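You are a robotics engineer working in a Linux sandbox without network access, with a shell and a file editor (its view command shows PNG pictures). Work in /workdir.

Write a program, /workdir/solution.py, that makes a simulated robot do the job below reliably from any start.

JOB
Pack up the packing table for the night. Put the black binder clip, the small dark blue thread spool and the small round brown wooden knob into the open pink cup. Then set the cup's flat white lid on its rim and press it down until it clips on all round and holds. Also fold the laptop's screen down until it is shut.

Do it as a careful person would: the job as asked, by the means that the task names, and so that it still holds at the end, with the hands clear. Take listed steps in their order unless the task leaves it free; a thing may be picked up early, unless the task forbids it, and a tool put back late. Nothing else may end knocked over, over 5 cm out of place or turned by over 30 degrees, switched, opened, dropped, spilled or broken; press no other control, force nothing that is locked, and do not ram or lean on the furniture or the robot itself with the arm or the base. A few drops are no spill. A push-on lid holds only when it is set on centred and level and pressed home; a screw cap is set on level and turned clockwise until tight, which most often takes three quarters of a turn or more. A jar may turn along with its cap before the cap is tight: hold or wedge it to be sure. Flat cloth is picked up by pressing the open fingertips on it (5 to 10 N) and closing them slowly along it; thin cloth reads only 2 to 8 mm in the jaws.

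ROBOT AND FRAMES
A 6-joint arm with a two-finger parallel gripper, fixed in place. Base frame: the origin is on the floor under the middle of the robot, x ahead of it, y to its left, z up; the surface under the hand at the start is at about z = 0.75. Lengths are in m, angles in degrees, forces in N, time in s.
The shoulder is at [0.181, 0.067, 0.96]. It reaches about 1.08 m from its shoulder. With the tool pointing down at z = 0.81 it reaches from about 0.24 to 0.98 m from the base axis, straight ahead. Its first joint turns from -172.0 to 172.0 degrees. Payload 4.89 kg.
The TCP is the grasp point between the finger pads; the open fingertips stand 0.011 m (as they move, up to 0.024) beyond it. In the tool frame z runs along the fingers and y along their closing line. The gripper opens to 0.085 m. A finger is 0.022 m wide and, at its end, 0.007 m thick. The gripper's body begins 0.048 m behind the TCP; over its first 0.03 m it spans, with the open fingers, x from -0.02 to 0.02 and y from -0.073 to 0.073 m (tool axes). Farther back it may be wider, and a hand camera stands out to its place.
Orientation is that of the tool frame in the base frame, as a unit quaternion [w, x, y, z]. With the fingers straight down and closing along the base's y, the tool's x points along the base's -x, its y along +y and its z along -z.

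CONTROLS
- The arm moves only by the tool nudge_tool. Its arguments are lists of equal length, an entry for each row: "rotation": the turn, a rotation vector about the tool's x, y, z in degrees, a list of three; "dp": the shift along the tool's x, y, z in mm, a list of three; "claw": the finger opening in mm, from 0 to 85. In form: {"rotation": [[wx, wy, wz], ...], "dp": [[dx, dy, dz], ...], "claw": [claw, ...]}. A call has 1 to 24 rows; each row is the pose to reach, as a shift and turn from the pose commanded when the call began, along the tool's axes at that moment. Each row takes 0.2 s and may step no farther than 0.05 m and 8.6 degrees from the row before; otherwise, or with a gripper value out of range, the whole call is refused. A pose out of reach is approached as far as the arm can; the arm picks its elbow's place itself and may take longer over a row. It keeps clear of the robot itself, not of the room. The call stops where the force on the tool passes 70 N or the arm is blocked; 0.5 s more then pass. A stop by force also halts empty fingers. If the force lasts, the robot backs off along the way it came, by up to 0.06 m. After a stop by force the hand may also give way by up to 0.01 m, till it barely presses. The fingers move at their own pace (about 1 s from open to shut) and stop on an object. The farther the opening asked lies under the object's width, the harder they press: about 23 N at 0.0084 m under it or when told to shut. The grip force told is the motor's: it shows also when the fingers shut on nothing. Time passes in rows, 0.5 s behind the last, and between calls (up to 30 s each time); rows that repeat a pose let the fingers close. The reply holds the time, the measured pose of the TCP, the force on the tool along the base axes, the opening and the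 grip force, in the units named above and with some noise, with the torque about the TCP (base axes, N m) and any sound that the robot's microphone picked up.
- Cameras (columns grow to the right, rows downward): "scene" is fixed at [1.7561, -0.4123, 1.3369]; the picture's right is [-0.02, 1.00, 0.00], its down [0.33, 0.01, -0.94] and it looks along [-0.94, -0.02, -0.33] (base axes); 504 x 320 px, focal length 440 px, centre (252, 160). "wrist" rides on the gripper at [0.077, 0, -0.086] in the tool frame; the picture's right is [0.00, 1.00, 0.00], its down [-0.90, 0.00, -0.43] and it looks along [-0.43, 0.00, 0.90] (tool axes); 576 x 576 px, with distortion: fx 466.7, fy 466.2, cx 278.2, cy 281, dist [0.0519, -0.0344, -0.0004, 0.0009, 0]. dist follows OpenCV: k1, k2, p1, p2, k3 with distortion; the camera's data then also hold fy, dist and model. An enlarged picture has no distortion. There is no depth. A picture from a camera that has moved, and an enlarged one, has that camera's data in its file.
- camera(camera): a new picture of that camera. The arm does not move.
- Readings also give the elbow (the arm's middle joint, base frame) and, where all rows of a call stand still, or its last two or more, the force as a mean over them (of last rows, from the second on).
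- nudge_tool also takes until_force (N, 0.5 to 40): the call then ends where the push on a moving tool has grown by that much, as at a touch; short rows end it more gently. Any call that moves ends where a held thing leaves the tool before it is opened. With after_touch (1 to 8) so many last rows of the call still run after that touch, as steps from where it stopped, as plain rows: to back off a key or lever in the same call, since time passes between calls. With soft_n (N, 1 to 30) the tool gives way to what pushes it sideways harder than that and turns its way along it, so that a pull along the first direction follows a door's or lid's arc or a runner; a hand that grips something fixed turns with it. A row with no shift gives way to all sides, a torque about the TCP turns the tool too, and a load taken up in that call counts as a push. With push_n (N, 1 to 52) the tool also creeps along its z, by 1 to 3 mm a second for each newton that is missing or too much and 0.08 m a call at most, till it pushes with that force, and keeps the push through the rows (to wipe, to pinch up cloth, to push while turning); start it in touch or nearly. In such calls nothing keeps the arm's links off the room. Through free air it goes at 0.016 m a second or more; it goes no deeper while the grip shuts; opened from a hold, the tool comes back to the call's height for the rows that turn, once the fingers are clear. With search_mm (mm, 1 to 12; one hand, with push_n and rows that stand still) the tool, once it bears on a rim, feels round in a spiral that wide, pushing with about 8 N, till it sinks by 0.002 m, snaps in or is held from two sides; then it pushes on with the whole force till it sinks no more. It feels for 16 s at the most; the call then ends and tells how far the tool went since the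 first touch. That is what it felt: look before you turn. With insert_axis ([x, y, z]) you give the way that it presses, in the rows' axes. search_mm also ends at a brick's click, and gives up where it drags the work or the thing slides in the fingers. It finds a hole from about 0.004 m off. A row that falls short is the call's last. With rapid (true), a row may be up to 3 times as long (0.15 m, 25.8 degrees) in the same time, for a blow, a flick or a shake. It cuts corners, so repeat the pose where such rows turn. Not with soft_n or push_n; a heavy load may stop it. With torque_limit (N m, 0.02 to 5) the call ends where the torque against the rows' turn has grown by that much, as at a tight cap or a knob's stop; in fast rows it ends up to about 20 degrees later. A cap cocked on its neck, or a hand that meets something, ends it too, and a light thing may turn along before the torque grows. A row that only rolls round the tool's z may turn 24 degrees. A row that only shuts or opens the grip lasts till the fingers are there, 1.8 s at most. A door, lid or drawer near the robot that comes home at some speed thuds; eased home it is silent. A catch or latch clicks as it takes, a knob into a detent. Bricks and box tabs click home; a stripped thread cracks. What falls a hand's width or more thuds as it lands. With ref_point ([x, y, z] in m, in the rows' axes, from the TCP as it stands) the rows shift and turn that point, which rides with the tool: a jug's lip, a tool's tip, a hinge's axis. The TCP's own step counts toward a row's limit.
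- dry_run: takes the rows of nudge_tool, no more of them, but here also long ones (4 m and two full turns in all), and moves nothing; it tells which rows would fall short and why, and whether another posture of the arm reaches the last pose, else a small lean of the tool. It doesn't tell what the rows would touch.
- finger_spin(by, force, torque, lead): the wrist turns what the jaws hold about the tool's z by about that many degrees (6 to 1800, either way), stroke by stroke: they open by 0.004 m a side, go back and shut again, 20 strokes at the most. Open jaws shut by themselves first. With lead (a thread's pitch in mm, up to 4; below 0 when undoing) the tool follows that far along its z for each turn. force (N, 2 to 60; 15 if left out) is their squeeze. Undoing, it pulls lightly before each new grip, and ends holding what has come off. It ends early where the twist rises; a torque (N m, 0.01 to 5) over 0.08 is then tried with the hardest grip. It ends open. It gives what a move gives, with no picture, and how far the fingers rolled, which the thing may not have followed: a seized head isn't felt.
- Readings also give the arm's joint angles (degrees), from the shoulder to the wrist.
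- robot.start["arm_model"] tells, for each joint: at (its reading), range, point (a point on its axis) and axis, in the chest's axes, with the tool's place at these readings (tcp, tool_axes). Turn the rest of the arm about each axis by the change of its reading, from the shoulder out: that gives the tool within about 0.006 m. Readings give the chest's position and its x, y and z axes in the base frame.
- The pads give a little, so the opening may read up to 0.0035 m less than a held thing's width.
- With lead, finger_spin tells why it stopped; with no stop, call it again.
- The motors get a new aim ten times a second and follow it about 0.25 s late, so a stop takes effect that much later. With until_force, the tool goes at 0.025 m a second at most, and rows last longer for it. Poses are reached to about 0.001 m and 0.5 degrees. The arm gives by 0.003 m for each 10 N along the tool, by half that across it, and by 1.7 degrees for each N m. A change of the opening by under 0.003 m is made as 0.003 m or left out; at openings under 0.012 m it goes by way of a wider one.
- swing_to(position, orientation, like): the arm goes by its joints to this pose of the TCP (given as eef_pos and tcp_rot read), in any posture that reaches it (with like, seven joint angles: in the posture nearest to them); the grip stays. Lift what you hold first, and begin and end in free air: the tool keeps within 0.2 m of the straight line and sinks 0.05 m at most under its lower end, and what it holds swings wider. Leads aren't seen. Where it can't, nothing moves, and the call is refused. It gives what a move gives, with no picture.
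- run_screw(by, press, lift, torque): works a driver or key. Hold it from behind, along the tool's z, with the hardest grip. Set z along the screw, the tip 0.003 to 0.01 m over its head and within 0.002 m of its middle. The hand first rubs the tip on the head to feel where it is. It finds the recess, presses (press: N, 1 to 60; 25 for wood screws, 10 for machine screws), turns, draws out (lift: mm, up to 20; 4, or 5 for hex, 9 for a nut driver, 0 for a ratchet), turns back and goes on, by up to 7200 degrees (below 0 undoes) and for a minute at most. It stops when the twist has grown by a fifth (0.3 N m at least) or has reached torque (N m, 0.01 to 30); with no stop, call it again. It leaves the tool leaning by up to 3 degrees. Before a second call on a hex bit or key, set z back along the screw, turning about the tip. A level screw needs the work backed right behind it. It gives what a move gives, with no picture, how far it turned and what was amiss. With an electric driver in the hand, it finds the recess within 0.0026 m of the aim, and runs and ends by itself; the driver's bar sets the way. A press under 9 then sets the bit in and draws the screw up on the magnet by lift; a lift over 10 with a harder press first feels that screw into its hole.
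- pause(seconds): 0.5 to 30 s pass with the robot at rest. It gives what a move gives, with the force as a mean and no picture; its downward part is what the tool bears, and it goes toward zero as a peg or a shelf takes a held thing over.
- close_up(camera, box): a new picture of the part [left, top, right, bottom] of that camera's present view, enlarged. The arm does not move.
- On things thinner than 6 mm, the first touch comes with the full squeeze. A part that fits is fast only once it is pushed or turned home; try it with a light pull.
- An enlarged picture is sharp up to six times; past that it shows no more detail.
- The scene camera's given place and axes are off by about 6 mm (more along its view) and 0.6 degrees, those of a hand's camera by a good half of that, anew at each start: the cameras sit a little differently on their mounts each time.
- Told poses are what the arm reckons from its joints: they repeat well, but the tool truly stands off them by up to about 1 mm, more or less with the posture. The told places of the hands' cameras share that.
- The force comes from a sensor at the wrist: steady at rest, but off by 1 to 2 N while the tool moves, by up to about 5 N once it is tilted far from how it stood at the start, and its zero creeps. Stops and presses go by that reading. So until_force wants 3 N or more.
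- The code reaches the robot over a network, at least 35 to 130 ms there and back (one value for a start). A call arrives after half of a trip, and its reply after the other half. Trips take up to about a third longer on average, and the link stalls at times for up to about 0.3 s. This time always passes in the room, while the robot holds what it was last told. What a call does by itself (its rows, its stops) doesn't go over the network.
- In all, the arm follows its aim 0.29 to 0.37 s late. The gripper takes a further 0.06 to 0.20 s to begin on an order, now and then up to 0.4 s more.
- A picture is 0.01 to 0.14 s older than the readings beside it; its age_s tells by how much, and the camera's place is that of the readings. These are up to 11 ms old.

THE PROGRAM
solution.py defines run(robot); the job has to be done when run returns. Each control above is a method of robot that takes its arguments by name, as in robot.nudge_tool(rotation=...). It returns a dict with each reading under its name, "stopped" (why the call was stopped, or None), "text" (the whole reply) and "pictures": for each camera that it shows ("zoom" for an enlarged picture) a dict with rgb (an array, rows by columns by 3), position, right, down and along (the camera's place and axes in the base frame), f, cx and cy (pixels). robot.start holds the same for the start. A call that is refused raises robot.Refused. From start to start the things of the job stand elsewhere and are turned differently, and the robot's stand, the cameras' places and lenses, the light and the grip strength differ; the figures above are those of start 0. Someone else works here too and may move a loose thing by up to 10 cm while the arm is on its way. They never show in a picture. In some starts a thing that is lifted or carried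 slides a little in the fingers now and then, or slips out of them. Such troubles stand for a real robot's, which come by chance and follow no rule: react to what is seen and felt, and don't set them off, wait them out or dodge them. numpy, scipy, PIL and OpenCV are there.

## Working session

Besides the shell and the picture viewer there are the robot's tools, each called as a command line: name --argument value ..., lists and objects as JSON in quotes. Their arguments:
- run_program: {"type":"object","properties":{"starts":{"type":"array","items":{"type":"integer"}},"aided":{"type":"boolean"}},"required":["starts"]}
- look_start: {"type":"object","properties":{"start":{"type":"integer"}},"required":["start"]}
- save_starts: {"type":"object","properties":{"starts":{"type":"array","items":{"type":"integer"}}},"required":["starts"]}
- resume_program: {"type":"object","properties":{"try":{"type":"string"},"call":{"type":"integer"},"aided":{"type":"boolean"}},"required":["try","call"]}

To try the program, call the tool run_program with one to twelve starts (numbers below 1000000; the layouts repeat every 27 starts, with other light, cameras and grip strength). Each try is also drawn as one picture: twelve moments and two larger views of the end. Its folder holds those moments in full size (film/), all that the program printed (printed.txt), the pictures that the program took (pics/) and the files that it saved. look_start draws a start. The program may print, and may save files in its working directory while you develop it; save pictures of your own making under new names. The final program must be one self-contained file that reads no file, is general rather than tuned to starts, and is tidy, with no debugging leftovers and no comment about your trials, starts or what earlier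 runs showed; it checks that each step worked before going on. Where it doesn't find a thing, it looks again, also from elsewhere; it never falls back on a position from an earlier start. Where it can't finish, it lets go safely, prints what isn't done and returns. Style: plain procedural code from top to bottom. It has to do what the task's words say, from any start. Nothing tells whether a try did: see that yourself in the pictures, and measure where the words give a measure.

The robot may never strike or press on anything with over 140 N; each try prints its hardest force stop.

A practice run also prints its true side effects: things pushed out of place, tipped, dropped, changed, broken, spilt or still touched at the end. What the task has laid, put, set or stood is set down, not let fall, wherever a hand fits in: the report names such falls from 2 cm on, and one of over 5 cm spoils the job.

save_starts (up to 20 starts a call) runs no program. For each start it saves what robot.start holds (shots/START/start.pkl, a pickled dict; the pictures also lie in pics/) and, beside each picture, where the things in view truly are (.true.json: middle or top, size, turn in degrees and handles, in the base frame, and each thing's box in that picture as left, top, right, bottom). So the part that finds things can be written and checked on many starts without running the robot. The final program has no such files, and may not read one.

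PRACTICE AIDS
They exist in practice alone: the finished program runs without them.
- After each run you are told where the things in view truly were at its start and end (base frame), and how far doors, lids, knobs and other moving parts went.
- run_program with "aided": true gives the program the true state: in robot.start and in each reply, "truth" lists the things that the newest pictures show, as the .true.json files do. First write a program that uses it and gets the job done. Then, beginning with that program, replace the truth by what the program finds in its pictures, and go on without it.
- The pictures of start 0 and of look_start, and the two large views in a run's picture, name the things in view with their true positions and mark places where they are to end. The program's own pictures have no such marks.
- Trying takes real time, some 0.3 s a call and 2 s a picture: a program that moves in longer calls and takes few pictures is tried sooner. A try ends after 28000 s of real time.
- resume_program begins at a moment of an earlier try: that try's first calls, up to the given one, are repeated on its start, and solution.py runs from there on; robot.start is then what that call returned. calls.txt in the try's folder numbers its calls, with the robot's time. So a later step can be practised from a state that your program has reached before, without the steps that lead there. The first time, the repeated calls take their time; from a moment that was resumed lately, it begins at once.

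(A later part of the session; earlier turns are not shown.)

run_program --starts '[1,5,7,9,10,12,14,15,30,31,33,40]' --aided true

```text
start 1: the program ran to its end; ended at 70 s after 54 calls; force stops 0; side effects: none; picture: runs/014_start1/film.png
truly, at the start (base frame, m): binder clip middle [0.504, -0.077, 0.758], turned -174.0 degrees; dessert cup middle [0.532, -0.802, 0.785], turned 97.0 degrees; thread spool middle [0.476, -0.469, 0.765], turned -106.0 degrees; drawer knob middle [0.324, -0.892, 0.762], turned 29.0 degrees; laptop lid middle [0.557, -0.487, 0.853], turned to 128.0 degrees (shut 0.0, open 135.0)
truly, at the end (base frame, m): binder clip middle [0.504, -0.077, 0.758], turned -174.0 degrees; dessert cup middle [0.532, -0.802, 0.785], turned 97.0 degrees; thread spool middle [0.476, -0.469, 0.765], turned -106.0 degrees; drawer knob middle [0.324, -0.892, 0.762], turned 29.0 degrees; laptop lid middle [0.557, -0.487, 0.853], turned to 128.0 degrees (shut 0.0, open 135.0); swing tag middle [0.65, -0.066, 0.75], turned -92.0 degrees; swing tag middle [0.65, -0.128, 0.75], turned -91.0 degrees; swing tag middle [0.65, -0.19, 0.75], turned -85.0 degrees; snap stud middle [0.663, 0.043, 0.755], turned 180.0 degrees; snap stud middle [0.663, 0.077, 0.755], turned 180.0 degrees; stud dish middle [0.68, 0.06, 0.756], turned 180.0 degrees; snap stud middle [0.697, 0.043, 0.755], turned 180.0 degrees; snap stud middle [0.697, 0.077, 0.755], turned 180.0 degrees; cuff tab middle [0.639, 0.177, 0.752], its own corners [[0.579, 0.226, 0.751], [0.579, 0.138, 0.751], [0.698, 0.129, 0.751], [0.698, 0.218, 0.751]], 100% lying open; tag punch lever middle [0.879, -0.12, 0.886], turned to -0.0 degrees (shut 0.0, open 48.0); snap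 press lever middle [0.801, 0.07, 1.1], turned to -0.0 degrees (shut 0.0, open 55.0)
truly, parts that move: laptop lid turns from 0 (shut) to 135 (open) degrees: 128 at the start, 128 to 128 on the way, 128 at the end; snap press lever turns from 0 (shut) to 55 (open) degrees: -0 at the start, -0 to -0 on the way, -0 at the end; snap press ram slides from 0 (shut) to 60 (open) mm: -0 at the start, -0 to -0 on the way, -0 at the end; tag punch lever turns from 0 (shut) to 48 (open) degrees: -0 at the start, -0 to -0 on the way, -0 at the end; badge press lever turns from 0 (shut) to 55 (open) degrees: -0 at the start, -0 to -0 on the way, -0 at the end; badge die tray slides from 0 (shut) to 80 (open) mm: 0 at the start, 0 to 0 on the way, 0 at the end
short 2 [ 0.6145 -0.4188  1.1991]

start 5: the program ran to its end; ended at 61 s after 54 calls; force stops 0; side effects: none; picture: runs/014_start5/film.png
truly, at the start (base frame, m): binder clip middle [0.586, -0.116, 0.758], turned 108.0 degrees; dessert cup middle [0.462, -0.759, 0.785], turned 164.0 degrees; thread spool middle [0.436, -0.421, 0.765], turned 84.0 degrees; drawer knob middle [0.352, -0.624, 0.762], turned 171.0 degrees; laptop lid middle [0.607, -0.387, 0.853], turned to 128.0 degrees (shut 0.0, open 135.0); lid middle [0.47, -0.63, 0.755], turned 180.0 degrees
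truly, at the end (base frame, m): binder clip middle [0.586, -0.116, 0.758], turned 108.0 degrees; dessert cup middle [0.462, -0.759, 0.785], turned 164.0 degrees; thread spool middle [0.436, -0.421, 0.765], turned 84.0 degrees; drawer knob middle [0.352, -0.624, 0.762], turned 171.0 degrees; laptop lid middle [0.607, -0.387, 0.853], turned to 128.0 degrees (shut 0.0, open 135.0); swing tag middle [0.7, -0.09, 0.75], turned -85.0 degrees; swing tag middle [0.7, -0.028, 0.75], turned -91.0 degrees; swing tag middle [0.7, 0.034, 0.75], turned -92.0 degrees; laptop middle [0.78, -0.35, 0.757], turned 102.0 degrees; stud dish middle [0.73, 0.16, 0.756], turned 180.0 degrees; tag punch lever middle [0.929, -0.02, 0.886], turned to -0.0 degrees (shut 0.0, open 48.0); tag punch middle [0.935, -0.02, 0.779], turned -90.0 degrees; snap press ram middle [0.88, 0.17, 0.888], slid to -0.0 (shut 0.0, open 0.06); snap press lever middle [0.851, 0.17, 1.1], turned to -0.0 degrees (shut 0.0, open 55.0); cuff tab middle [0.689, 0.277, 0.752], its own corners [[0.629, 0.326, 0.751], [0.629, 0.238, 0.751], [0.748, 0.229, 0.751], [0.748, 0.318, 0.751]], 100% lying open
truly, parts that move: laptop lid turns from 0 (shut) to 135 (open) degrees: 128 at the start, 128 to 128 on the way, 128 at the end; tag punch lever turns from 0 (shut) to 48 (open) degrees: -0 at the start, -0 to -0 on the way, -0 at the end; snap press lever turns from 0 (shut) to 55 (open) degrees: -0 at the start, -0 to -0 on the way, -0 at the end; snap press ram slides from 0 (shut) to 60 (open) mm: -0 at the start, -0 to -0 on the way, -0 at the end
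short 2 [ 0.616  -0.4173  1.2   ]

start 7: the program ran to its end; ended at 64 s after 54 calls; force stops 0; side effects: none; picture: runs/014_start7/film.png
truly, at the start (base frame, m): binder clip middle [0.362, 0.127, 0.758], turned 42.0 degrees; dessert cup middle [0.407, -0.767, 0.785], turned 25.0 degrees; thread spool middle [0.451, -0.231, 0.765], turned 141.0 degrees; drawer knob middle [0.342, -0.622, 0.762], turned -78.0 degrees; laptop lid middle [0.557, -0.387, 0.853], turned to 128.0 degrees (shut 0.0, open 135.0); lid middle [0.42, -0.63, 0.755], turned 180.0 degrees
truly, at the end (base frame, m): binder clip middle [0.362, 0.127, 0.758], turned 42.0 degrees; dessert cup middle [0.407, -0.767, 0.785], turned 25.0 degrees; thread spool middle [0.451, -0.231, 0.765], turned 141.0 degrees; drawer knob middle [0.342, -0.622, 0.762], turned -78.0 degrees; laptop lid middle [0.557, -0.387, 0.853], turned to 128.0 degrees (shut 0.0, open 135.0); snap stud middle [0.663, 0.143, 0.755], turned 180.0 degrees; snap stud middle [0.663, 0.177, 0.755], turned 180.0 degrees; swing tag middle [0.65, 0.034, 0.75], turned -92.0 degrees; cuff tab middle [0.639, 0.277, 0.752], its own corners [[0.579, 0.326, 0.751], [0.579, 0.238, 0.751], [0.698, 0.229, 0.751], [0.698, 0.318, 0.751]], 100% lying open; stud dish middle [0.68, 0.16, 0.756], turned 180.0 degrees; swing tag middle [0.65, -0.028, 0.75], turned -91.0 degrees; snap stud middle [0.697, 0.143, 0.755], turned 180.0 degrees; swing tag middle [0.65, -0.09, 0.75], turned -85.0 degrees; cuff tab middle [0.638, 0.381, 0.752], its own corners [[0.579, 0.432, 0.751], [0.577, 0.343, 0.751], [0.696, 0.332, 0.751], [0.698, 0.42, 0.751]], 100% lying open
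truly, parts that move: laptop lid turns from 0 (shut) to 135 (open) degrees: 128 at the start, 128 to 128 on the way, 128 at the end; snap press lever turns from 0 (shut) to 55 (open) degrees: -0 at the start, -0 to -0 on the way, -0 at the end
short 2 [ 0.614  -0.4184  1.1999]

start 9: the program ran to its end; ended at 67 s after 54 calls; force stops 0; side effects: none; picture: runs/014_start9/film.png
truly, at the start (base frame, m): binder clip middle [0.386, -0.005, 0.758], turned -20.0 degrees; dessert cup middle [0.544, -0.718, 0.785], turned -111.0 degrees; thread spool middle [0.485, -0.126, 0.765], turned -94.0 degrees; drawer knob middle [0.31, -0.677, 0.762], turned 135.0 degrees; laptop lid middle [0.557, -0.387, 0.853], turned to 128.0 degrees (shut 0.0, open 135.0); tape packet middle [-0.04, -0.8, 0.947], turned 172.0 degrees
truly, at the end (base frame, m): binder clip middle [0.386, -0.005, 0.758], turned -20.0 degrees; dessert cup middle [0.544, -0.718, 0.785], turned -111.0 degrees; thread spool middle [0.485, -0.126, 0.765], turned -94.0 degrees; drawer knob middle [0.31, -0.677, 0.762], turned 135.0 degrees; laptop lid middle [0.557, -0.387, 0.853], turned to 128.0 degrees (shut 0.0, open 135.0); swing tag middle [0.65, -0.028, 0.75], turned -91.0 degrees; swing tag middle [0.65, 0.034, 0.75], turned -92.0 degrees; swing tag middle [0.65, -0.09, 0.75], turned -85.0 degrees; snap stud middle [0.663, 0.143, 0.755], turned 180.0 degrees; stud dish middle [0.68, 0.16, 0.756], turned 180.0 degrees; snap stud middle [0.697, 0.143, 0.755], turned 180.0 degrees
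truly, parts that move: laptop lid turns from 0 (shut) to 135 (open) degrees: 128 at the start, 128 to 128 on the way, 128 at the end; tag punch lever turns from 0 (shut) to 48 (open) degrees: -0 at the start, -0 to -0 on the way, -0 at the end
short 2 [ 0.6137 -0.4177  1.1999]

start 10: the program ran to its end; ended at 65 s after 54 calls; force stops 0; side effects: none; picture: runs/014_start10/film.png
truly, at the start (base frame, m): binder clip middle [0.47, -0.113, 0.758], turned -150.0 degrees; dessert cup middle [0.585, -0.743, 0.785], turned -174.0 degrees; thread spool middle [0.532, -0.256, 0.765], turned -20.0 degrees; drawer knob middle [0.41, -0.725, 0.762], turned 57.0 degrees; laptop lid middle [0.607, -0.387, 0.853], turned to 128.0 degrees (shut 0.0, open 135.0)
truly, at the end (base frame, m): binder clip middle [0.47, -0.113, 0.758], turned -150.0 degrees; dessert cup middle [0.585, -0.743, 0.785], turned -174.0 degrees; thread spool middle [0.532, -0.256, 0.765], turned -20.0 degrees; drawer knob middle [0.41, -0.725, 0.762], turned 57.0 degrees; laptop lid middle [0.607, -0.387, 0.853], turned to 128.0 degrees (shut 0.0, open 135.0); swing tag middle [0.7, -0.09, 0.75], turned -85.0 degrees; swing tag middle [0.7, -0.028, 0.75], turned -91.0 degrees; swing tag middle [0.7, 0.034, 0.75], turned -92.0 degrees; stud dish middle [0.73, 0.16, 0.756], turned 180.0 degrees; laptop middle [0.78, -0.35, 0.757], turned 102.0 degrees
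truly, parts that move: laptop lid turns from 0 (shut) to 135 (open) degrees: 128 at the start, 128 to 128 on the way, 128 at the end
short 2 [ 0.6149 -0.4171  1.2006]

start 12: the program ran to its end; ended at 68 s after 54 calls; force stops 0; side effects: none; picture: runs/014_start12/film.png
truly, at the start (base frame, m): binder clip middle [0.411, -0.094, 0.758], turned 87.0 degrees; dessert cup middle [0.396, -0.89, 0.785], turned -148.0 degrees; thread spool middle [0.533, -0.146, 0.765], turned -115.0 degrees; drawer knob middle [0.276, -0.951, 0.762], turned -123.0 degrees; laptop lid middle [0.507, -0.487, 0.853], turned to 128.0 degrees (shut 0.0, open 135.0); snap press lever middle [0.751, 0.07, 1.1], turned to -0.0 degrees (shut 0.0, open 55.0); swing tag middle [0.6, -0.19, 0.75], turned -85.0 degrees; tag punch lever middle [0.829, -0.12, 0.886], turned to -0.0 degrees (shut 0.0, open 48.0); swing tag middle [0.6, -0.128, 0.75], turned -91.0 degrees; swing tag middle [0.6, -0.066, 0.75], turned -92.0 degrees; snap press ram middle [0.78, 0.07, 0.888], slid to -0.0 (shut 0.0, open 0.06); snap stud middle [0.613, 0.043, 0.755], turned 180.0 degrees; snap stud middle [0.647, 0.043, 0.755], turned 180.0 degrees
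truly, at the end (base frame, m): binder clip middle [0.411, -0.094, 0.758], turned 87.0 degrees; dessert cup middle [0.396, -0.89, 0.785], turned -148.0 degrees; thread spool middle [0.533, -0.146, 0.765], turned -115.0 degrees; drawer knob middle [0.276, -0.951, 0.762], turned -123.0 degrees; laptop lid middle [0.507, -0.487, 0.853], turned to 128.0 degrees (shut 0.0, open 135.0); swing tag middle [0.6, -0.066, 0.75], turned -92.0 degrees; swing tag middle [0.6, -0.128, 0.75], turned -91.0 degrees; swing tag middle [0.6, -0.19, 0.75], turned -85.0 degrees; snap stud middle [0.613, 0.043, 0.755], turned 180.0 degrees; snap stud middle [0.613, 0.077, 0.755], turned 180.0 degrees; stud dish middle [0.63, 0.06, 0.756], turned 180.0 degrees; snap stud middle [0.647, 0.043, 0.755], turned 180.0 degrees; snap stud middle [0.647, 0.077, 0.755], turned 180.0 degrees; cuff tab middle [0.589, 0.177, 0.752], its own corners [[0.529, 0.226, 0.751], [0.529, 0.138, 0.751], [0.648, 0.129, 0.751], [0.648, 0.218, 0.751]], 100% lying open; snap press lever middle [0.751, 0.07, 1.1], turned to -0.0 degrees (shut 0.0, open 55.0); tag punch lever middle [0.829, -0.12, 0.886], turned to -0.0 degrees (shut 0.0, open 48.0)
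truly, parts that move: laptop lid turns from 0 (shut) to 135 (open) degrees: 128 at the start, 128 to 128 on the way, 128 at the end; snap press lever turns from 0 (shut) to 55 (open) degrees: -0 at the start, -0 to -0 on the way, -0 at the end; tag punch lever turns from 0 (shut) to 48 (open) degrees: -0 at the start, -0 to -0 on the way, -0 at the end; snap press ram slides from 0 (shut) to 60 (open) mm: -0 at the start, -0 to -0 on the way, -0 at the end; badge press lever turns from 0 (shut) to 55 (open) degrees: -0 at the start, -0 to -0 on the way, -0 at the end; badge die tray slides from 0 (shut) to 80 (open) mm: 0 at the start, 0 to 0 on the way, 0 at the end
short 2 [ 0.6156 -0.4175  1.2002]

start 14: the program ran to its end; ended at 64 s after 54 calls; force stops 0; side effects: none; picture: runs/014_start14/film.png
truly, at the start (base frame, m): binder clip middle [0.457, 0.053, 0.758], turned -124.0 degrees; dessert cup middle [0.457, -0.822, 0.785], turned 112.0 degrees; thread spool middle [0.314, -0.225, 0.765], turned -42.0 degrees; drawer knob middle [0.525, -0.678, 0.762], turned 87.0 degrees; laptop lid middle [0.557, -0.437, 0.853], turned to 128.0 degrees (shut 0.0, open 135.0)
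truly, at the end (base frame, m): binder clip middle [0.457, 0.053, 0.758], turned -124.0 degrees; dessert cup middle [0.457, -0.822, 0.785], turned 112.0 degrees; thread spool middle [0.314, -0.225, 0.765], turned -42.0 degrees; drawer knob middle [0.525, -0.678, 0.762], turned 87.0 degrees; laptop lid middle [0.557, -0.437, 0.853], turned to 128.0 degrees (shut 0.0, open 135.0); swing tag middle [0.65, -0.016, 0.75], turned -92.0 degrees; snap stud middle [0.663, 0.093, 0.755], turned 180.0 degrees; snap stud middle [0.663, 0.127, 0.755], turned 180.0 degrees; stud dish middle [0.68, 0.11, 0.756], turned 180.0 degrees; swing tag middle [0.65, -0.078, 0.75], turned -91.0 degrees; snap stud middle [0.697, 0.093, 0.755], turned 180.0 degrees; snap stud middle [0.697, 0.127, 0.755], turned 180.0 degrees; cuff tab middle [0.639, 0.227, 0.752], its own corners [[0.579, 0.276, 0.751], [0.579, 0.188, 0.751], [0.698, 0.179, 0.751], [0.698, 0.268, 0.751]], 100% lying open; swing tag middle [0.65, -0.14, 0.75], turned -85.0 degrees; cuff tab middle [0.638, 0.331, 0.752], its own corners [[0.579, 0.382, 0.751], [0.577, 0.293, 0.751], [0.696, 0.282, 0.751], [0.698, 0.37, 0.751]], 100% lying open; badge die tray middle [0.743, 0.3, 0.776], slid to 0.0 (shut 0.0, open 0.08)
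truly, parts that move: laptop lid turns from 0 (shut) to 135 (open) degrees: 128 at the start, 128 to 128 on the way, 128 at the end; tag punch lever turns from 0 (shut) to 48 (open) degrees: -0 at the start, -0 to -0 on the way, -0 at the end; badge die tray slides from 0 (shut) to 80 (open) mm: 0 at the start, 0 to 0 on the way, 0 at the end
short 2 [ 0.6148 -0.4179  1.1992]

start 15: the program ran to its end; ended at 68 s after 54 calls; force stops 0; side effects: none; picture: runs/014_start15/film.png
truly, at the start (base frame, m): binder clip middle [0.387, 0.045, 0.758], turned -145.0 degrees; dessert cup middle [0.435, -0.757, 0.785], turned -81.0 degrees; thread spool middle [0.509, -0.037, 0.765], turned 164.0 degrees; drawer knob middle [0.255, -0.796, 0.762], turned 0.0 degrees; laptop lid middle [0.507, -0.387, 0.853], turned to 128.0 degrees (shut 0.0, open 135.0); lid middle [0.37, -0.63, 0.755], turned -180.0 degrees
truly, at the end (base frame, m): binder clip middle [0.387, 0.045, 0.758], turned -145.0 degrees; dessert cup middle [0.435, -0.757, 0.785], turned -81.0 degrees; thread spool middle [0.509, -0.037, 0.765], turned 164.0 degrees; drawer knob middle [0.255, -0.796, 0.762], turned 0.0 degrees; laptop lid middle [0.507, -0.387, 0.853], turned to 128.0 degrees (shut 0.0, open 135.0); swing tag middle [0.6, 0.034, 0.75], turned -92.0 degrees; swing tag middle [0.6, -0.028, 0.75], turned -91.0 degrees; snap stud middle [0.613, 0.143, 0.755], turned -180.0 degrees; swing tag middle [0.6, -0.09, 0.75], turned -85.0 degrees; snap stud middle [0.613, 0.177, 0.755], turned -180.0 degrees; stud dish middle [0.63, 0.16, 0.756], turned -180.0 degrees; snap stud middle [0.647, 0.143, 0.755], turned -180.0 degrees; snap stud middle [0.647, 0.177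, 0.755], turned -180.0 degrees; cuff tab middle [0.589, 0.277, 0.752], its own corners [[0.529, 0.326, 0.751], [0.529, 0.238, 0.751], [0.648, 0.229, 0.751], [0.648, 0.318, 0.751]], 100% lying open; snap press ram middle [0.78, 0.17, 0.888], slid to -0.0 (shut 0.0, open 0.06); cuff tab middle [0.588, 0.381, 0.752], its own corners [[0.529, 0.432, 0.751], [0.527, 0.343, 0.751], [0.646, 0.332, 0.751], [0.648, 0.42, 0.751]], 100% lying open
truly, parts that move: laptop lid turns from 0 (shut) to 135 (open) degrees: 128 at the start, 128 to 128 on the way, 128 at the end; snap press lever turns from 0 (shut) to 55 (open) degrees: -0 at the start, -0 to -0 on the way, -0 at the end; tag punch lever turns from 0 (shut) to 48 (open) degrees: -0 at the start, -0 to -0 on the way, -0 at the end; snap press ram slides from 0 (shut) to 60 (open) mm: -0 at the start, -0 to -0 on the way, -0 at the end; badge die tray slides from 0 (shut) to 80 (open) mm: 0 at the start, 0 to 0 on the way, 0 at the end
short 2 [ 0.6148 -0.418   1.2   ]

start 30: the program ran to its end; ended at 66 s after 54 calls; force stops 0; side effects: none; picture: runs/014_start30/film.png
truly, at the start (base frame, m): binder clip middle [0.334, -0.012, 0.758], turned 109.0 degrees; dessert cup middle [0.554, -0.788, 0.785], turned 178.0 degrees; thread spool middle [0.451, -0.464, 0.765], turned -95.0 degrees; laptop lid middle [0.557, -0.437, 0.853], turned to 128.0 degrees (shut 0.0, open 135.0); swing tag middle [0.65, -0.14, 0.75], turned -85.0 degrees; laptop middle [0.73, -0.4, 0.757], turned 102.0 degrees; swing tag middle [0.65, -0.078, 0.75], turned -91.0 degrees; tag punch lever middle [0.879, -0.07, 0.886], turned to -0.0 degrees (shut 0.0, open 48.0); swing tag middle [0.65, -0.016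, 0.75], turned -92.0 degrees
truly, at the end (base frame, m): binder clip middle [0.334, -0.012, 0.758], turned 109.0 degrees; dessert cup middle [0.554, -0.788, 0.785], turned 178.0 degrees; thread spool middle [0.451, -0.464, 0.765], turned -95.0 degrees; laptop lid middle [0.557, -0.437, 0.853], turned to 128.0 degrees (shut 0.0, open 135.0); swing tag middle [0.65, -0.016, 0.75], turned -92.0 degrees; swing tag middle [0.65, -0.078, 0.75], turned -91.0 degrees; swing tag middle [0.65, -0.14, 0.75], turned -85.0 degrees; stud dish middle [0.68, 0.11, 0.756], turned 180.0 degrees
truly, parts that move: laptop lid turns from 0 (shut) to 135 (open) degrees: 128 at the start, 128 to 128 on the way, 128 at the end; tag punch lever turns from 0 (shut) to 48 (open) degrees: -0 at the start, -0 to -0 on the way, -0 at the end; snap press lever turns from 0 (shut) to 55 (open) degrees: -0 at the start, -0 to -0 on the way, -0 at the end
short 2 [ 0.6148 -0.4175  1.199 ]
solution.py:71: RuntimeWarning: invalid value encountered in arcsin
  q1 = np.arctan2(w2[1], w2[0]) - np.arcsin(0.134 / np.hypot(*w2[:2]))

start 31: the program ran to its end; ended at 63 s after 54 calls; force stops 0; side effects: none; picture: runs/014_start31/film.png
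truly, at the start (base frame, m): binder clip middle [0.484, -0.171, 0.758], turned 46.0 degrees; dessert cup middle [0.557, -0.838, 0.785], turned 92.0 degrees; thread spool middle [0.367, -0.462, 0.765], turned -61.0 degrees; drawer knob middle [0.538, -0.715, 0.762], turned -150.0 degrees; laptop lid middle [0.557, -0.487, 0.853], turned to 128.0 degrees (shut 0.0, open 135.0)
truly, at the end (base frame, m): binder clip middle [0.484, -0.171, 0.758], turned 46.0 degrees; dessert cup middle [0.557, -0.838, 0.785], turned 92.0 degrees; thread spool middle [0.367, -0.462, 0.765], turned -61.0 degrees; drawer knob middle [0.538, -0.715, 0.762], turned -150.0 degrees; laptop lid middle [0.557, -0.487, 0.853], turned to 128.0 degrees (shut 0.0, open 135.0); swing tag middle [0.65, -0.19, 0.75], turned -85.0 degrees; swing tag middle [0.65, -0.128, 0.75], turned -91.0 degrees; swing tag middle [0.65, -0.066, 0.75], turned -92.0 degrees; stud dish middle [0.68, 0.06, 0.756], turned 180.0 degrees; tag punch lever middle [0.879, -0.12, 0.886], turned to -0.0 degrees (shut 0.0, open 48.0); laptop middle [0.73, -0.45, 0.757], turned 102.0 degrees; cuff tab middle [0.639, 0.177, 0.752], its own corners [[0.579, 0.226, 0.751], [0.579, 0.138, 0.751], [0.698, 0.129, 0.751], [0.698, 0.218, 0.751]], 100% lying open; snap press ram middle [0.83, 0.07, 0.888], slid to -0.0 (shut 0.0, open 0.06); snap press lever middle [0.801, 0.07, 1.1], turned to -0.0 degrees (shut 0.0, open 55.0); tag punch middle [0.885, -0.12, 0.779], turned -90.0 degrees
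truly, parts that move: laptop lid turns from 0 (shut) to 135 (open) degrees: 128 at the start, 128 to 128 on the way, 128 at the end; snap press lever turns from 0 (shut) to 55 (open) degrees: -0 at the start, -0 to -0 on the way, -0 at the end; tag punch lever turns from 0 (shut) to 48 (open) degrees: -0 at the start, -0 to -0 on the way, -0 at the end; snap press ram slides from 0 (shut) to 60 (open) mm: -0 at the start, -0 to -0 on the way, -0 at the end
short 2 [ 0.6155 -0.4171  1.2009]

start 33: the program ran to its end; ended at 70 s after 54 calls; force stops 0; side effects: none; picture: runs/014_start33/film.png
truly, at the start (base frame, m): binder clip middle [0.342, 0.047, 0.758], turned -93.0 degrees; dessert cup middle [0.521, -0.749, 0.785], turned 19.0 degrees; thread spool middle [0.503, -0.094, 0.765], turned -170.0 degrees; drawer knob middle [0.405, -0.74, 0.762], turned 149.0 degrees; laptop lid middle [0.557, -0.387, 0.853], turned to 128.0 degrees (shut 0.0, open 135.0); snap press lever middle [0.801, 0.17, 1.1], turned to -0.0 degrees (shut 0.0, open 55.0); swing tag middle [0.65, 0.034, 0.75], turned -92.0 degrees; snap press ram middle [0.83, 0.17, 0.888], slid to -0.0 (shut 0.0, open 0.06); swing tag middle [0.65, -0.028, 0.75], turned -91.0 degrees; snap stud middle [0.663, 0.143, 0.755], turned 180.0 degrees; swing tag middle [0.65, -0.09, 0.75], turned -85.0 degrees; tag punch lever middle [0.879, -0.02, 0.886], turned to -0.0 degrees (shut 0.0, open 48.0); snap stud middle [0.697, 0.143, 0.755], turned 180.0 degrees; snap stud middle [0.663, 0.177, 0.755], turned 180.0 degrees; stud dish middle [0.68, 0.16, 0.756], turned 180.0 degrees; snap stud middle [0.697, 0.177, 0.755], turned 180.0 degrees
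truly, at the end (base frame, m): binder clip middle [0.342, 0.047, 0.758], turned -93.0 degrees; dessert cup middle [0.521, -0.749, 0.785], turned 19.0 degrees; thread spool middle [0.503, -0.094, 0.765], turned -170.0 degrees; drawer knob middle [0.405, -0.74, 0.762], turned 149.0 degrees; laptop lid middle [0.557, -0.387, 0.853], turned to 128.0 degrees (shut 0.0, open 135.0); swing tag middle [0.65, 0.034, 0.75], turned -92.0 degrees; swing tag middle [0.65, -0.028, 0.75], turned -91.0 degrees; swing tag middle [0.65, -0.09, 0.75], turned -85.0 degrees; stud dish middle [0.68, 0.16, 0.756], turned 180.0 degrees; cuff tab middle [0.639, 0.277, 0.752], its own corners [[0.579, 0.326, 0.751], [0.579, 0.238, 0.751], [0.698, 0.229, 0.751], [0.698, 0.318, 0.751]], 100% lying open
truly, parts that move: laptop lid turns from 0 (shut) to 135 (open) degrees: 128 at the start, 128 to 128 on the way, 128 at the end; snap press lever turns from 0 (shut) to 55 (open) degrees: -0 at the start, -0 to -0 on the way, -0 at the end; snap press ram slides from 0 (shut) to 60 (open) mm: -0 at the start, -0 to -0 on the way, -0 at the end; tag punch lever turns from 0 (shut) to 48 (open) degrees: -0 at the start, -0 to -0 on the way, -0 at the end
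short 2 [ 0.6155 -0.4171  1.2003]
solution.py:71: RuntimeWarning: invalid value encountered in arcsin
  q1 = np.arctan2(w2[1], w2[0]) - np.arcsin(0.134 / np.hypot(*w2[:2]))

start 40: the program ran to its end; ended at 65 s after 54 calls; force stops 0; side effects: none; picture: runs/014_start40/film.png
truly, at the start (base frame, m): binder clip middle [0.52, -0.014, 0.758], turned -137.0 degrees; dessert cup middle [0.548, -0.83, 0.785], turned -63.0 degrees; thread spool middle [0.56, -0.178, 0.765], turned 123.0 degrees; drawer knob middle [0.392, -0.805, 0.762], turned 9.0 degrees; laptop lid middle [0.607, -0.437, 0.853], turned to 128.0 degrees (shut 0.0, open 135.0)
truly, at the end (base frame, m): binder clip middle [0.52, -0.014, 0.758], turned -137.0 degrees; dessert cup middle [0.484, -0.821, 0.785], turned -63.0 degrees; thread spool middle [0.56, -0.178, 0.765], turned 123.0 degrees; drawer knob middle [0.392, -0.805, 0.762], turned 9.0 degrees; laptop lid middle [0.607, -0.437, 0.853], turned to 128.0 degrees (shut 0.0, open 135.0); swing tag middle [0.7, -0.016, 0.75], turned -92.0 degrees; swing tag middle [0.7, -0.078, 0.75], turned -91.0 degrees; swing tag middle [0.7, -0.14, 0.75], turned -85.0 degrees; stud dish middle [0.73, 0.11, 0.756], turned 180.0 degrees; snap stud middle [0.747, 0.093, 0.755], turned 180.0 degrees; cuff tab middle [0.689, 0.227, 0.752], its own corners [[0.629, 0.276, 0.751], [0.629, 0.188, 0.751], [0.748, 0.179, 0.751], [0.748, 0.268, 0.751]], 100% lying open; snap press ram middle [0.88, 0.12, 0.888], slid to -0.0 (shut 0.0, open 0.06); snap press lever middle [0.851, 0.12, 1.1], turned to -0.0 degrees (shut 0.0, open 55.0); tag punch lever middle [0.929, -0.07, 0.886], turned to -0.0 degrees (shut 0.0, open 48.0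); cuff tab middle [0.688, 0.331, 0.752], its own corners [[0.629, 0.382, 0.751], [0.627, 0.293, 0.751], [0.746, 0.282, 0.751], [0.748, 0.37, 0.751]], 100% lying open; badge die tray middle [0.793, 0.3, 0.776], slid to 0.0 (shut 0.0, open 0.08)
truly, parts that move: laptop lid turns from 0 (shut) to 135 (open) degrees: 128 at the start, 128 to 128 on the way, 128 at the end; tag punch lever turns from 0 (shut) to 48 (open) degrees: -0 at the start, -0 to -0 on the way, -0 at the end; snap press lever turns from 0 (shut) to 55 (open) degrees: -0 at the start, -0 to -0 on the way, -0 at the end; snap press ram slides from 0 (shut) to 60 (open) mm: -0 at the start, -0 to -0 on the way, -0 at the end; badge die tray slides from 0 (shut) to 80 (open) mm: 0 at the start, 0 to 0 on the way, 0 at the end
short 2 [ 0.6165 -0.4165  1.2002]
```

```bash
cd /workdir; ls; ls dev runs | head -100; cat dev/lib.py
```

```text
dev
m.png
m0.png
m1.png
mw.png
pics
runs
shots
show.py
solution.py
start0
dev:
e1.py
e10.py
e11.py
e12.py
e13.py
e2.py
e3.py
e4.py
e5.py
e6.py
e7.py
e8.py
e9.py
lib.py
mont.py

runs:
002_start5
003_start5
004_start5
005_start0
006_start4
007_start0
007_start4
008_start10
009_start0
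009_start13
009_start2
009_start3
009_start6
009_start8
010_start0
010_start2
010_start3
010_start8
011_start0
011_start13
011_start3
011_start6
011_start8
012_start0
013_start0
013_start13
013_start4
014_start1
014_start10
014_start12
014_start14
014_start15
014_start30
014_start31
014_start33
014_start40
014_start5
014_start7
014_start9
import numpy as np, cv2, pickle, json
from scipy.spatial.transform import Rotation as Rot

S = {}

def note(r):
    S['r'] = r
    S['p'] = np.array(r['eef_pos'], float)
    w, x, y, z = r['tcp_rot']
    S['R'] = Rot.from_quat([x, y, z, w]).as_matrix()
    return r

def down(yaw=0.0, pitch=0.0, roll=0.0):
    return Rot.from_euler('z', yaw, degrees=True).as_matrix() @ np.diag([-1.0, 1, -1]) @ Rot.from_euler('YX', [pitch, roll], degrees=True).as_matrix()

def rows_to(poses, step, turn):
    p, R = S['p'], S['R']
    out = []
    for q, Q in poses:
        q = np.array(q, float)
        w = Rot.from_matrix(R.T @ Q).as_rotvec()
        n = int(max(1, np.ceil(np.linalg.norm(q - p) / step), np.ceil(np.degrees(np.linalg.norm(w)) / turn)))
        for i in range(1, n + 1):
            out.append((p + (q - p) * i / n, R @ Rot.from_rotvec(w * i / n).as_matrix()))
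        p, R = q, Q
    return out

def send(rows, claw, **kw):
    p, R = S['p'], S['R']
    claws = claw if isinstance(claw, list) else [claw] * len(rows)
    r = S['robot'].nudge_tool(
        rotation=[np.degrees(Rot.from_matrix(R.T @ Q).as_rotvec()).tolist() for q, Q in rows],
        dp=[(1000 * R.T @ (q - p)).tolist() for q, Q in rows], claw=[float(c) for c in claws], **kw)
    S['claw'] = claws[-1]
    return note(r)

def go(p, R=None, claw=None, step=0.04, turn=8.0, **kw):
    R = S['R'] if R is None else R
    claw = S['claw'] if claw is None else claw
    while True:
        rows = rows_to([(p, R)], step, turn)
        r = send(rows[:24], claw, **kw)
        if len(rows) <= 24 or r['stopped']:
            return r

def grip(claw, n=1):
    return send([(S['p'], S['R'])] * n, claw)

def show(tag=''):
    r = S['r']
    print(tag, 't', r['time'], 'p', r['eef_pos'], 'F', r['force'], 'T', r['ft_torque'], 'w', r['width'], r['finger_force'], 'stop', r['stopped'], r.get('sound', ''))

def begin(robot):
    S['robot'] = robot
    note(robot.start)
    S['claw'] = 85

def truth(name, r=None):
    t = (r or S['r']).get('truth') or []
    if isinstance(t, dict): t = t['things']
    for x in t:
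        if x['name'] == name: return x

def look_at(target, dist, yaw=0.0, pitch=0.0, **kw):
    R = down(yaw, pitch)
    cam = np.array(target) - R @ np.array([-0.4317, 0, 0.902]) * dist
    return go(cam - R @ np.array([0.077, 0, -0.086]), R, **kw)

def arm_span(p, R):
    w2 = np.array(p) - 0.242 * R[:, 2] - [0.06, 0, 0.96]
    q1 = np.arctan2(w2[1], w2[0]) - np.arcsin(0.134 / np.hypot(*w2[:2]))
    n = np.array([-np.sin(q1), np.cos(q1), 0])
    u = np.cross(R[:, 2], n); u /= np.linalg.norm(u)
    w1 = w2 - 0.1 * u
    return np.linalg.norm(w1 - (w1 @ n) * n), np.degrees(q1)

def tipz(w):
    return 0.011 + np.sqrt(0.0575**2 - (0.037 - (0.0853 - w) / 2)**2) - 0.044

def fine(p, R, n=3):
    go(p, R)
    for i in range(n):
        if np.linalg.norm(S['p'] - p) < 0.0003: break
        go(p, R)

def state(*names):
    r = S['robot'].camera(camera='wrist')
    out = []
    for n in names:
        t = truth(n, r); out.append(t)
        print('    ', n, t and (t['centre'], t.get('yaw'), t.get('tilt'), t.get('foot_top_z'), t.get('now')))
    return out

def sounds():
    t = S['r']['text']
    return [l for l in t.split('\n') if 'sound' in l or 'click' in l or 'hear' in l]

def hand_points(w):
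    tip, h = tipz(w), w / 2
    edge = [(h, tip), (h + .007, tip), (h + .0135, tip - .006), (h + .0135, tip - .036), (h + .031, tip - .043), (.068, -.075), (.068, -.095)]
    pts = []
    for a, b in zip(edge, edge[1:]):
        for t in np.linspace(0, 1, 4):
            y, z = np.array(a) * (1 - t) + np.array(b) * t
            pts += [(sx * .011, sy * y, z) for sx in (-1, 1) for sy in (-1, 1)]
    pts += [(sx * .02, y, z) for sx in (-1, 1) for y in (-.03, 0, .03) for z in (-.048, -.075)]
    for z in np.arange(-.1, -.31, -.025):
        r = .04 if z > -.19 else .06
        pts += [(r * np.cos(a), r * np.sin(a), z) for a in np.arange(0, 6.28, .52)]
    pts += [(x, y, z) for x in (-.057, .062, .097) for y in (-.015, .015) for z in (-.084, -.12)]
    return np.array(pts)

def true_gap(P, things, skip=()):
    g = 1.0
    for t in things:
        if t['name'] in skip: continue
        if t['name'] == 'laptop lid':
            o = np.array(t['pivot']); a = np.array(t['axis']); u = np.array(t['handles'][0]) - o; u /= np.linalg.norm(u)
            q = (P - o) @ np.array([a, u, np.cross(a, u)]).T - [0, .11, 0]
            g = min(g, np.linalg.norm(np.maximum(np.abs(q) - [.16, .11, .005], 0), axis=1).min())
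        elif t['name'] in ('dessert cup', 'drawer knob', 'thread spool', 'binder clip'):
            d = np.hypot(*(P[:, :2] - t['centre'][:2]).T) - max(t['size'][:2]) / 2
            g = min(g, np.hypot(np.maximum(d, 0), np.maximum(P[:, 2] - t['foot_top_z'][1], 0)).min())
    return g
```

```bash
cd /workdir; cat dev/e13.py; cat dev/e9.py; cat dev/e12.py; find runs -name data.pkl
```

```text
def shot(tag):
    grip(S['claw'])
    r=S['robot'].camera(camera='wrist')
    S['out'].append(dict(tag=tag,pic=r['pictures']['wrist'],p=S['p'],R=S['R'],w=S['r']['width'],truth=r['truth'],q=S['r']['joint angles']))
    for t in r['truth']: S['T'][t['name']]=t
def run(robot):
    begin(robot); S['out']=[]; S['T']={t['name']:t for t in robot.start['truth']}
    for k,(p,yaw,pitch) in enumerate([((0.42,0,1.2),0,12),((0.36,-0.33,1.2),0,8),((0.62,-0.42,1.2),0,20),((0.38,-0.66,1.2),-15,8),((0.38,-0.66,1.2),-80,0),((0.40,-0.64,1.06),-130,10),((0.40,-0.64,1.06),-60,10),((0.40,-0.64,1.06),20,10)]):
        go(p,down(yaw,pitch),85)
        if np.linalg.norm(S['p']-p)>0.003: print('short',k,S['p'])
        shot('s%d'%k)
    for n in ('dessert cup','lid','drawer knob','thread spool','binder clip'):
        c=np.array(S['T'][n]['centre']); things=list(S['T'].values())
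        best=None
        for lean in (0,10,20,30):
            for dy in (0,30,-30,60,-60):
                R=down(np.degrees(np.arctan2(c[1],c[0]))+dy,-lean); p=c-0.11*R[:,2]
                if arm_span(p,R)[0]<0.805 and true_gap(hand_points(.06)@R.T+p,things)>0.02 and best is None: best=(p,R)
        p,R=best
        go(np.r_[S['p'][:2],1.03]); go(np.r_[(p-0.05*R[:,2])[:2],1.03],R,60); go(p,R); shot(n); go(p-0.05*R[:,2])
    pickle.dump(S['out'],open('data.pkl','wb'))
def lidnow():
    r = S['robot'].camera(camera='wrist')
    t = truth('lid', r); S['lid']=t; S['things']=r['truth']
    return np.array(t['centre'])
def run(robot):
    begin(robot)
    cup = np.array(truth('dessert cup')['centre'])
    err = {513:(0,0),475:(0.002,0),554:(-0.002,0),521:(0,0.002),495:(0.004,0),548:(-0.004,0)}[int(round(cup[0]*1000))]
    print('err',err)
    go([0.36,-0.62,1.05], down(0), 85)
    lean=8;h=.0012
    for k in range(5):
        c = lidnow()
        yaw=(S['lid']['yaw']+11.25+67.5)%22.5-67.5
        R = down(yaw, -lean); d = -down(yaw)[:,0]
        corner = R @ [-0.011,0,0.011]
        def tcp(off, h): return np.r_[(c-off*d)[:2], 0.75+h+0.022*np.sin(np.radians(lean))] - corner
        go(tcp(0.030,0.11), R, 85); go(tcp(0.030,0.01), R, 85)
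        fine(tcp(0.030,h), R)
        go(tcp(0.019,h), R, step=0.002)
        grip(76); p0=S['p']; off=lidnow()-S['p']
        if S['r']['width']>0.08:
            go(p0+[0,0,0.08], R, step=0.01)
            if S['r']['width']>0.08: break
        print('miss'); grip(85); go(p0+[0,0,0.11]-0.003*d, R)
    off[:2]=(lidnow()-S['p'])[:2]
    print('inhand',np.round(1000*down(yaw).T@off,1))
    e=d*err[0]+R[:,1]*err[1]
    tgt = np.r_[cup[:2],0.819+0.0047]-off+e
    go(tgt+[0,0,0.010], R, step=0.02); fine(tgt+[0,0,0.004], R)
    state('lid','dessert cup')
    go(S['p']-[0,0,0.016],R,step=0.001,until_force=3); show('down'); print('sunk',tgt[2]-S['p'][2],sounds())
    state('lid','dessert cup')
    grip(85)
    go(S['p']-0.008*d,R); go(S['p']+[0,0,0.05],R)
    state('lid','dessert cup')
    R=down(yaw,-16)
    tip = R@[0.011,0,0.0242]
    go(np.r_[cup[:2],0.85]-tip,R,0)
    go(np.r_[cup[:2],0.81]-tip,R,step=0.002,until_force=4); print('touch',(S['p']+tip))
    for i in range(14):
        send([(S['p']-[0,0,0.0015],S['R'])],0); print(' ',np.round((S['p']+tip)[2],4),S['r']['force'],sounds())
        if S['r']['force'][2]>52: break
    go(S['p']+[0,0,0.05],R)
    state('lid','dessert cup')
def lap(tag):
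    L=truth('laptop lid',S['robot'].camera(camera='scene')); r=S['r']
    print(tag,'now',L['now'],np.round(1000*(np.array(L['pivot'])-S['o'])),L['axis'][0],'F',r['force'],'T %.2f'%(np.array(r['ft_torque'])@S['a']),'w',r['width'],r['finger_force'],r['stopped'] or '',sounds() or '')
    return L
def run(robot):
    begin(robot)
    L=truth('laptop lid'); o=np.array(L['pivot']); a=np.array(L['axis']); a/=np.linalg.norm(a); f=np.cross([0,0,1],a)
    S['o']=o; S['a']=a
    def u(ang): t=np.radians(ang); return f*np.cos(t)+np.array([0,0,1])*np.sin(t)
    def pinch(ang,r=0.185):
        z=-u(ang); x=-a; R=np.array([x,np.cross(z,x),z]).T
        return o-0.03*a+r*u(ang)-R@[0,0,0.0242],R
    go(np.r_[S['p'][:2],1.12])
    go(*pinch(128,0.28),40); go(*pinch(128),40,step=0.02); grip(0); lap('grip')
    for ang in range(120,71,-8):
        print('   span %.3f'%arm_span(*pinch(ang))[0],end='')
        go(*pinch(ang),step=0.01,turn=2); L=lap(ang)
    grip(40); go(*pinch(ang,0.27)); L=lap('open')
    o=np.array(L['pivot'])
    yaw=np.degrees(np.arctan2(f[1],f[0]))
    R=down(yaw,-15)
    def at(ang,r=0.195): return o-0.03*a+r*u(ang)-R@[0,0,0.0242]
    go(at(L['now']+15,0.27),R,0); go(at(L['now']+15),R)
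    for ang in list(range(int(L['now']),12,-10))+[8]:
        go(at(ang),R,step=0.012); lap(ang)
    go(at(-3),R,step=0.002,until_force=15); lap('end'); show()
    go(S['p']+[0,0,0.1],R)
    note(robot.pause(seconds=2)); lap('after')
runs/014_start5/data.pkl
runs/014_start14/data.pkl
runs/014_start1/data.pkl
runs/014_start31/data.pkl
runs/014_start33/data.pkl
runs/014_start9/data.pkl
runs/014_start40/data.pkl
runs/014_start10/data.pkl
runs/014_start15/data.pkl
runs/014_start7/data.pkl
runs/014_start12/data.pkl
runs/014_start30/data.pkl
```

```bash
cd /workdir; cat > dev/data.py <<'E'
import pickle, numpy as np, cv2, glob
STARTS=[1,5,7,9,10,12,14,15,30,31,33,40]
def load(s): return pickle.load(open('/workdir/runs/014_start%d/data.pkl'%s,'rb'))
def mont(ims,cols,path,w=None):
    if w: ims=[cv2.resize(i,(w,int(i.shape[0]*w/i.shape[1])),interpolation=cv2.INTER_AREA) for i in ims]
    ims=[i if i.ndim==3 else np.dstack([i]*3) for i in ims]
    while len(ims)%cols: ims.append(np.zeros_like(ims[0]))
    cv2.imwrite(path,np.vstack([np.hstack(ims[i:i+cols]) for i in range(0,len(ims),cols)])[...,::-1])
E
python -c "
import sys; sys.path.insert(0,'dev')
from data import *
d=load(1)
print({k:(v if k!='rgb' else v.shape) for k,v in d[0]['pic'].items()})
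print(d[3]['truth'])
mont([x['pic']['rgb'] for x in d[:12]],4,'m.png',440)
"
```

```text
{'position': array([ 3.6330e-01, -1.1000e-03,  1.3002e+00]), 'right': array([-0.0021,  1.    , -0.0028]), 'down': array([0.9728, 0.0026, 0.2315]), 'along': array([ 0.2315, -0.0022, -0.9728]), 'f': 466.7, 'cx': 278.2, 'cy': 281.0, 'fy': 466.2, 'dist': array([ 0.0519, -0.0344, -0.0004,  0.0009,  0.    ]), 'model': 'radial', 'age_s': 0.017, 'rgb': (576, 576, 3)}
[{'name': 'binder clip', 'centre': [0.504, -0.077, 0.758], 'size': [0.032, 0.053, 0.017], 'yaw': -174.0, 'tilt': 0, 'foot_top_z': [0.75, 0.767]}, {'name': 'dessert cup', 'centre': [0.532, -0.802, 0.785], 'size': [0.09, 0.09, 0.069], 'yaw': 97.0, 'tilt': 0, 'foot_top_z': [0.75, 0.819]}, {'name': 'thread spool', 'centre': [0.476, -0.469, 0.765], 'size': [0.027, 0.027, 0.03], 'yaw': -106.0, 'tilt': 0, 'foot_top_z': [0.75, 0.78]}, {'name': 'drawer knob', 'centre': [0.324, -0.892, 0.762], 'size': [0.028, 0.028, 0.024], 'yaw': 29.0, 'tilt': 0, 'foot_top_z': [0.75, 0.774]}, {'name': 'laptop lid', 'centre': [0.557, -0.487, 0.853], 'handles': [[0.493, -0.5, 0.936]], 'moves': 'turns', 'axis': [0.21, -0.98, 0.0], 'pivot': [0.624, -0.472, 0.767], 'now': 128.0, 'shut_open': [0.0, 135.0]}]
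```

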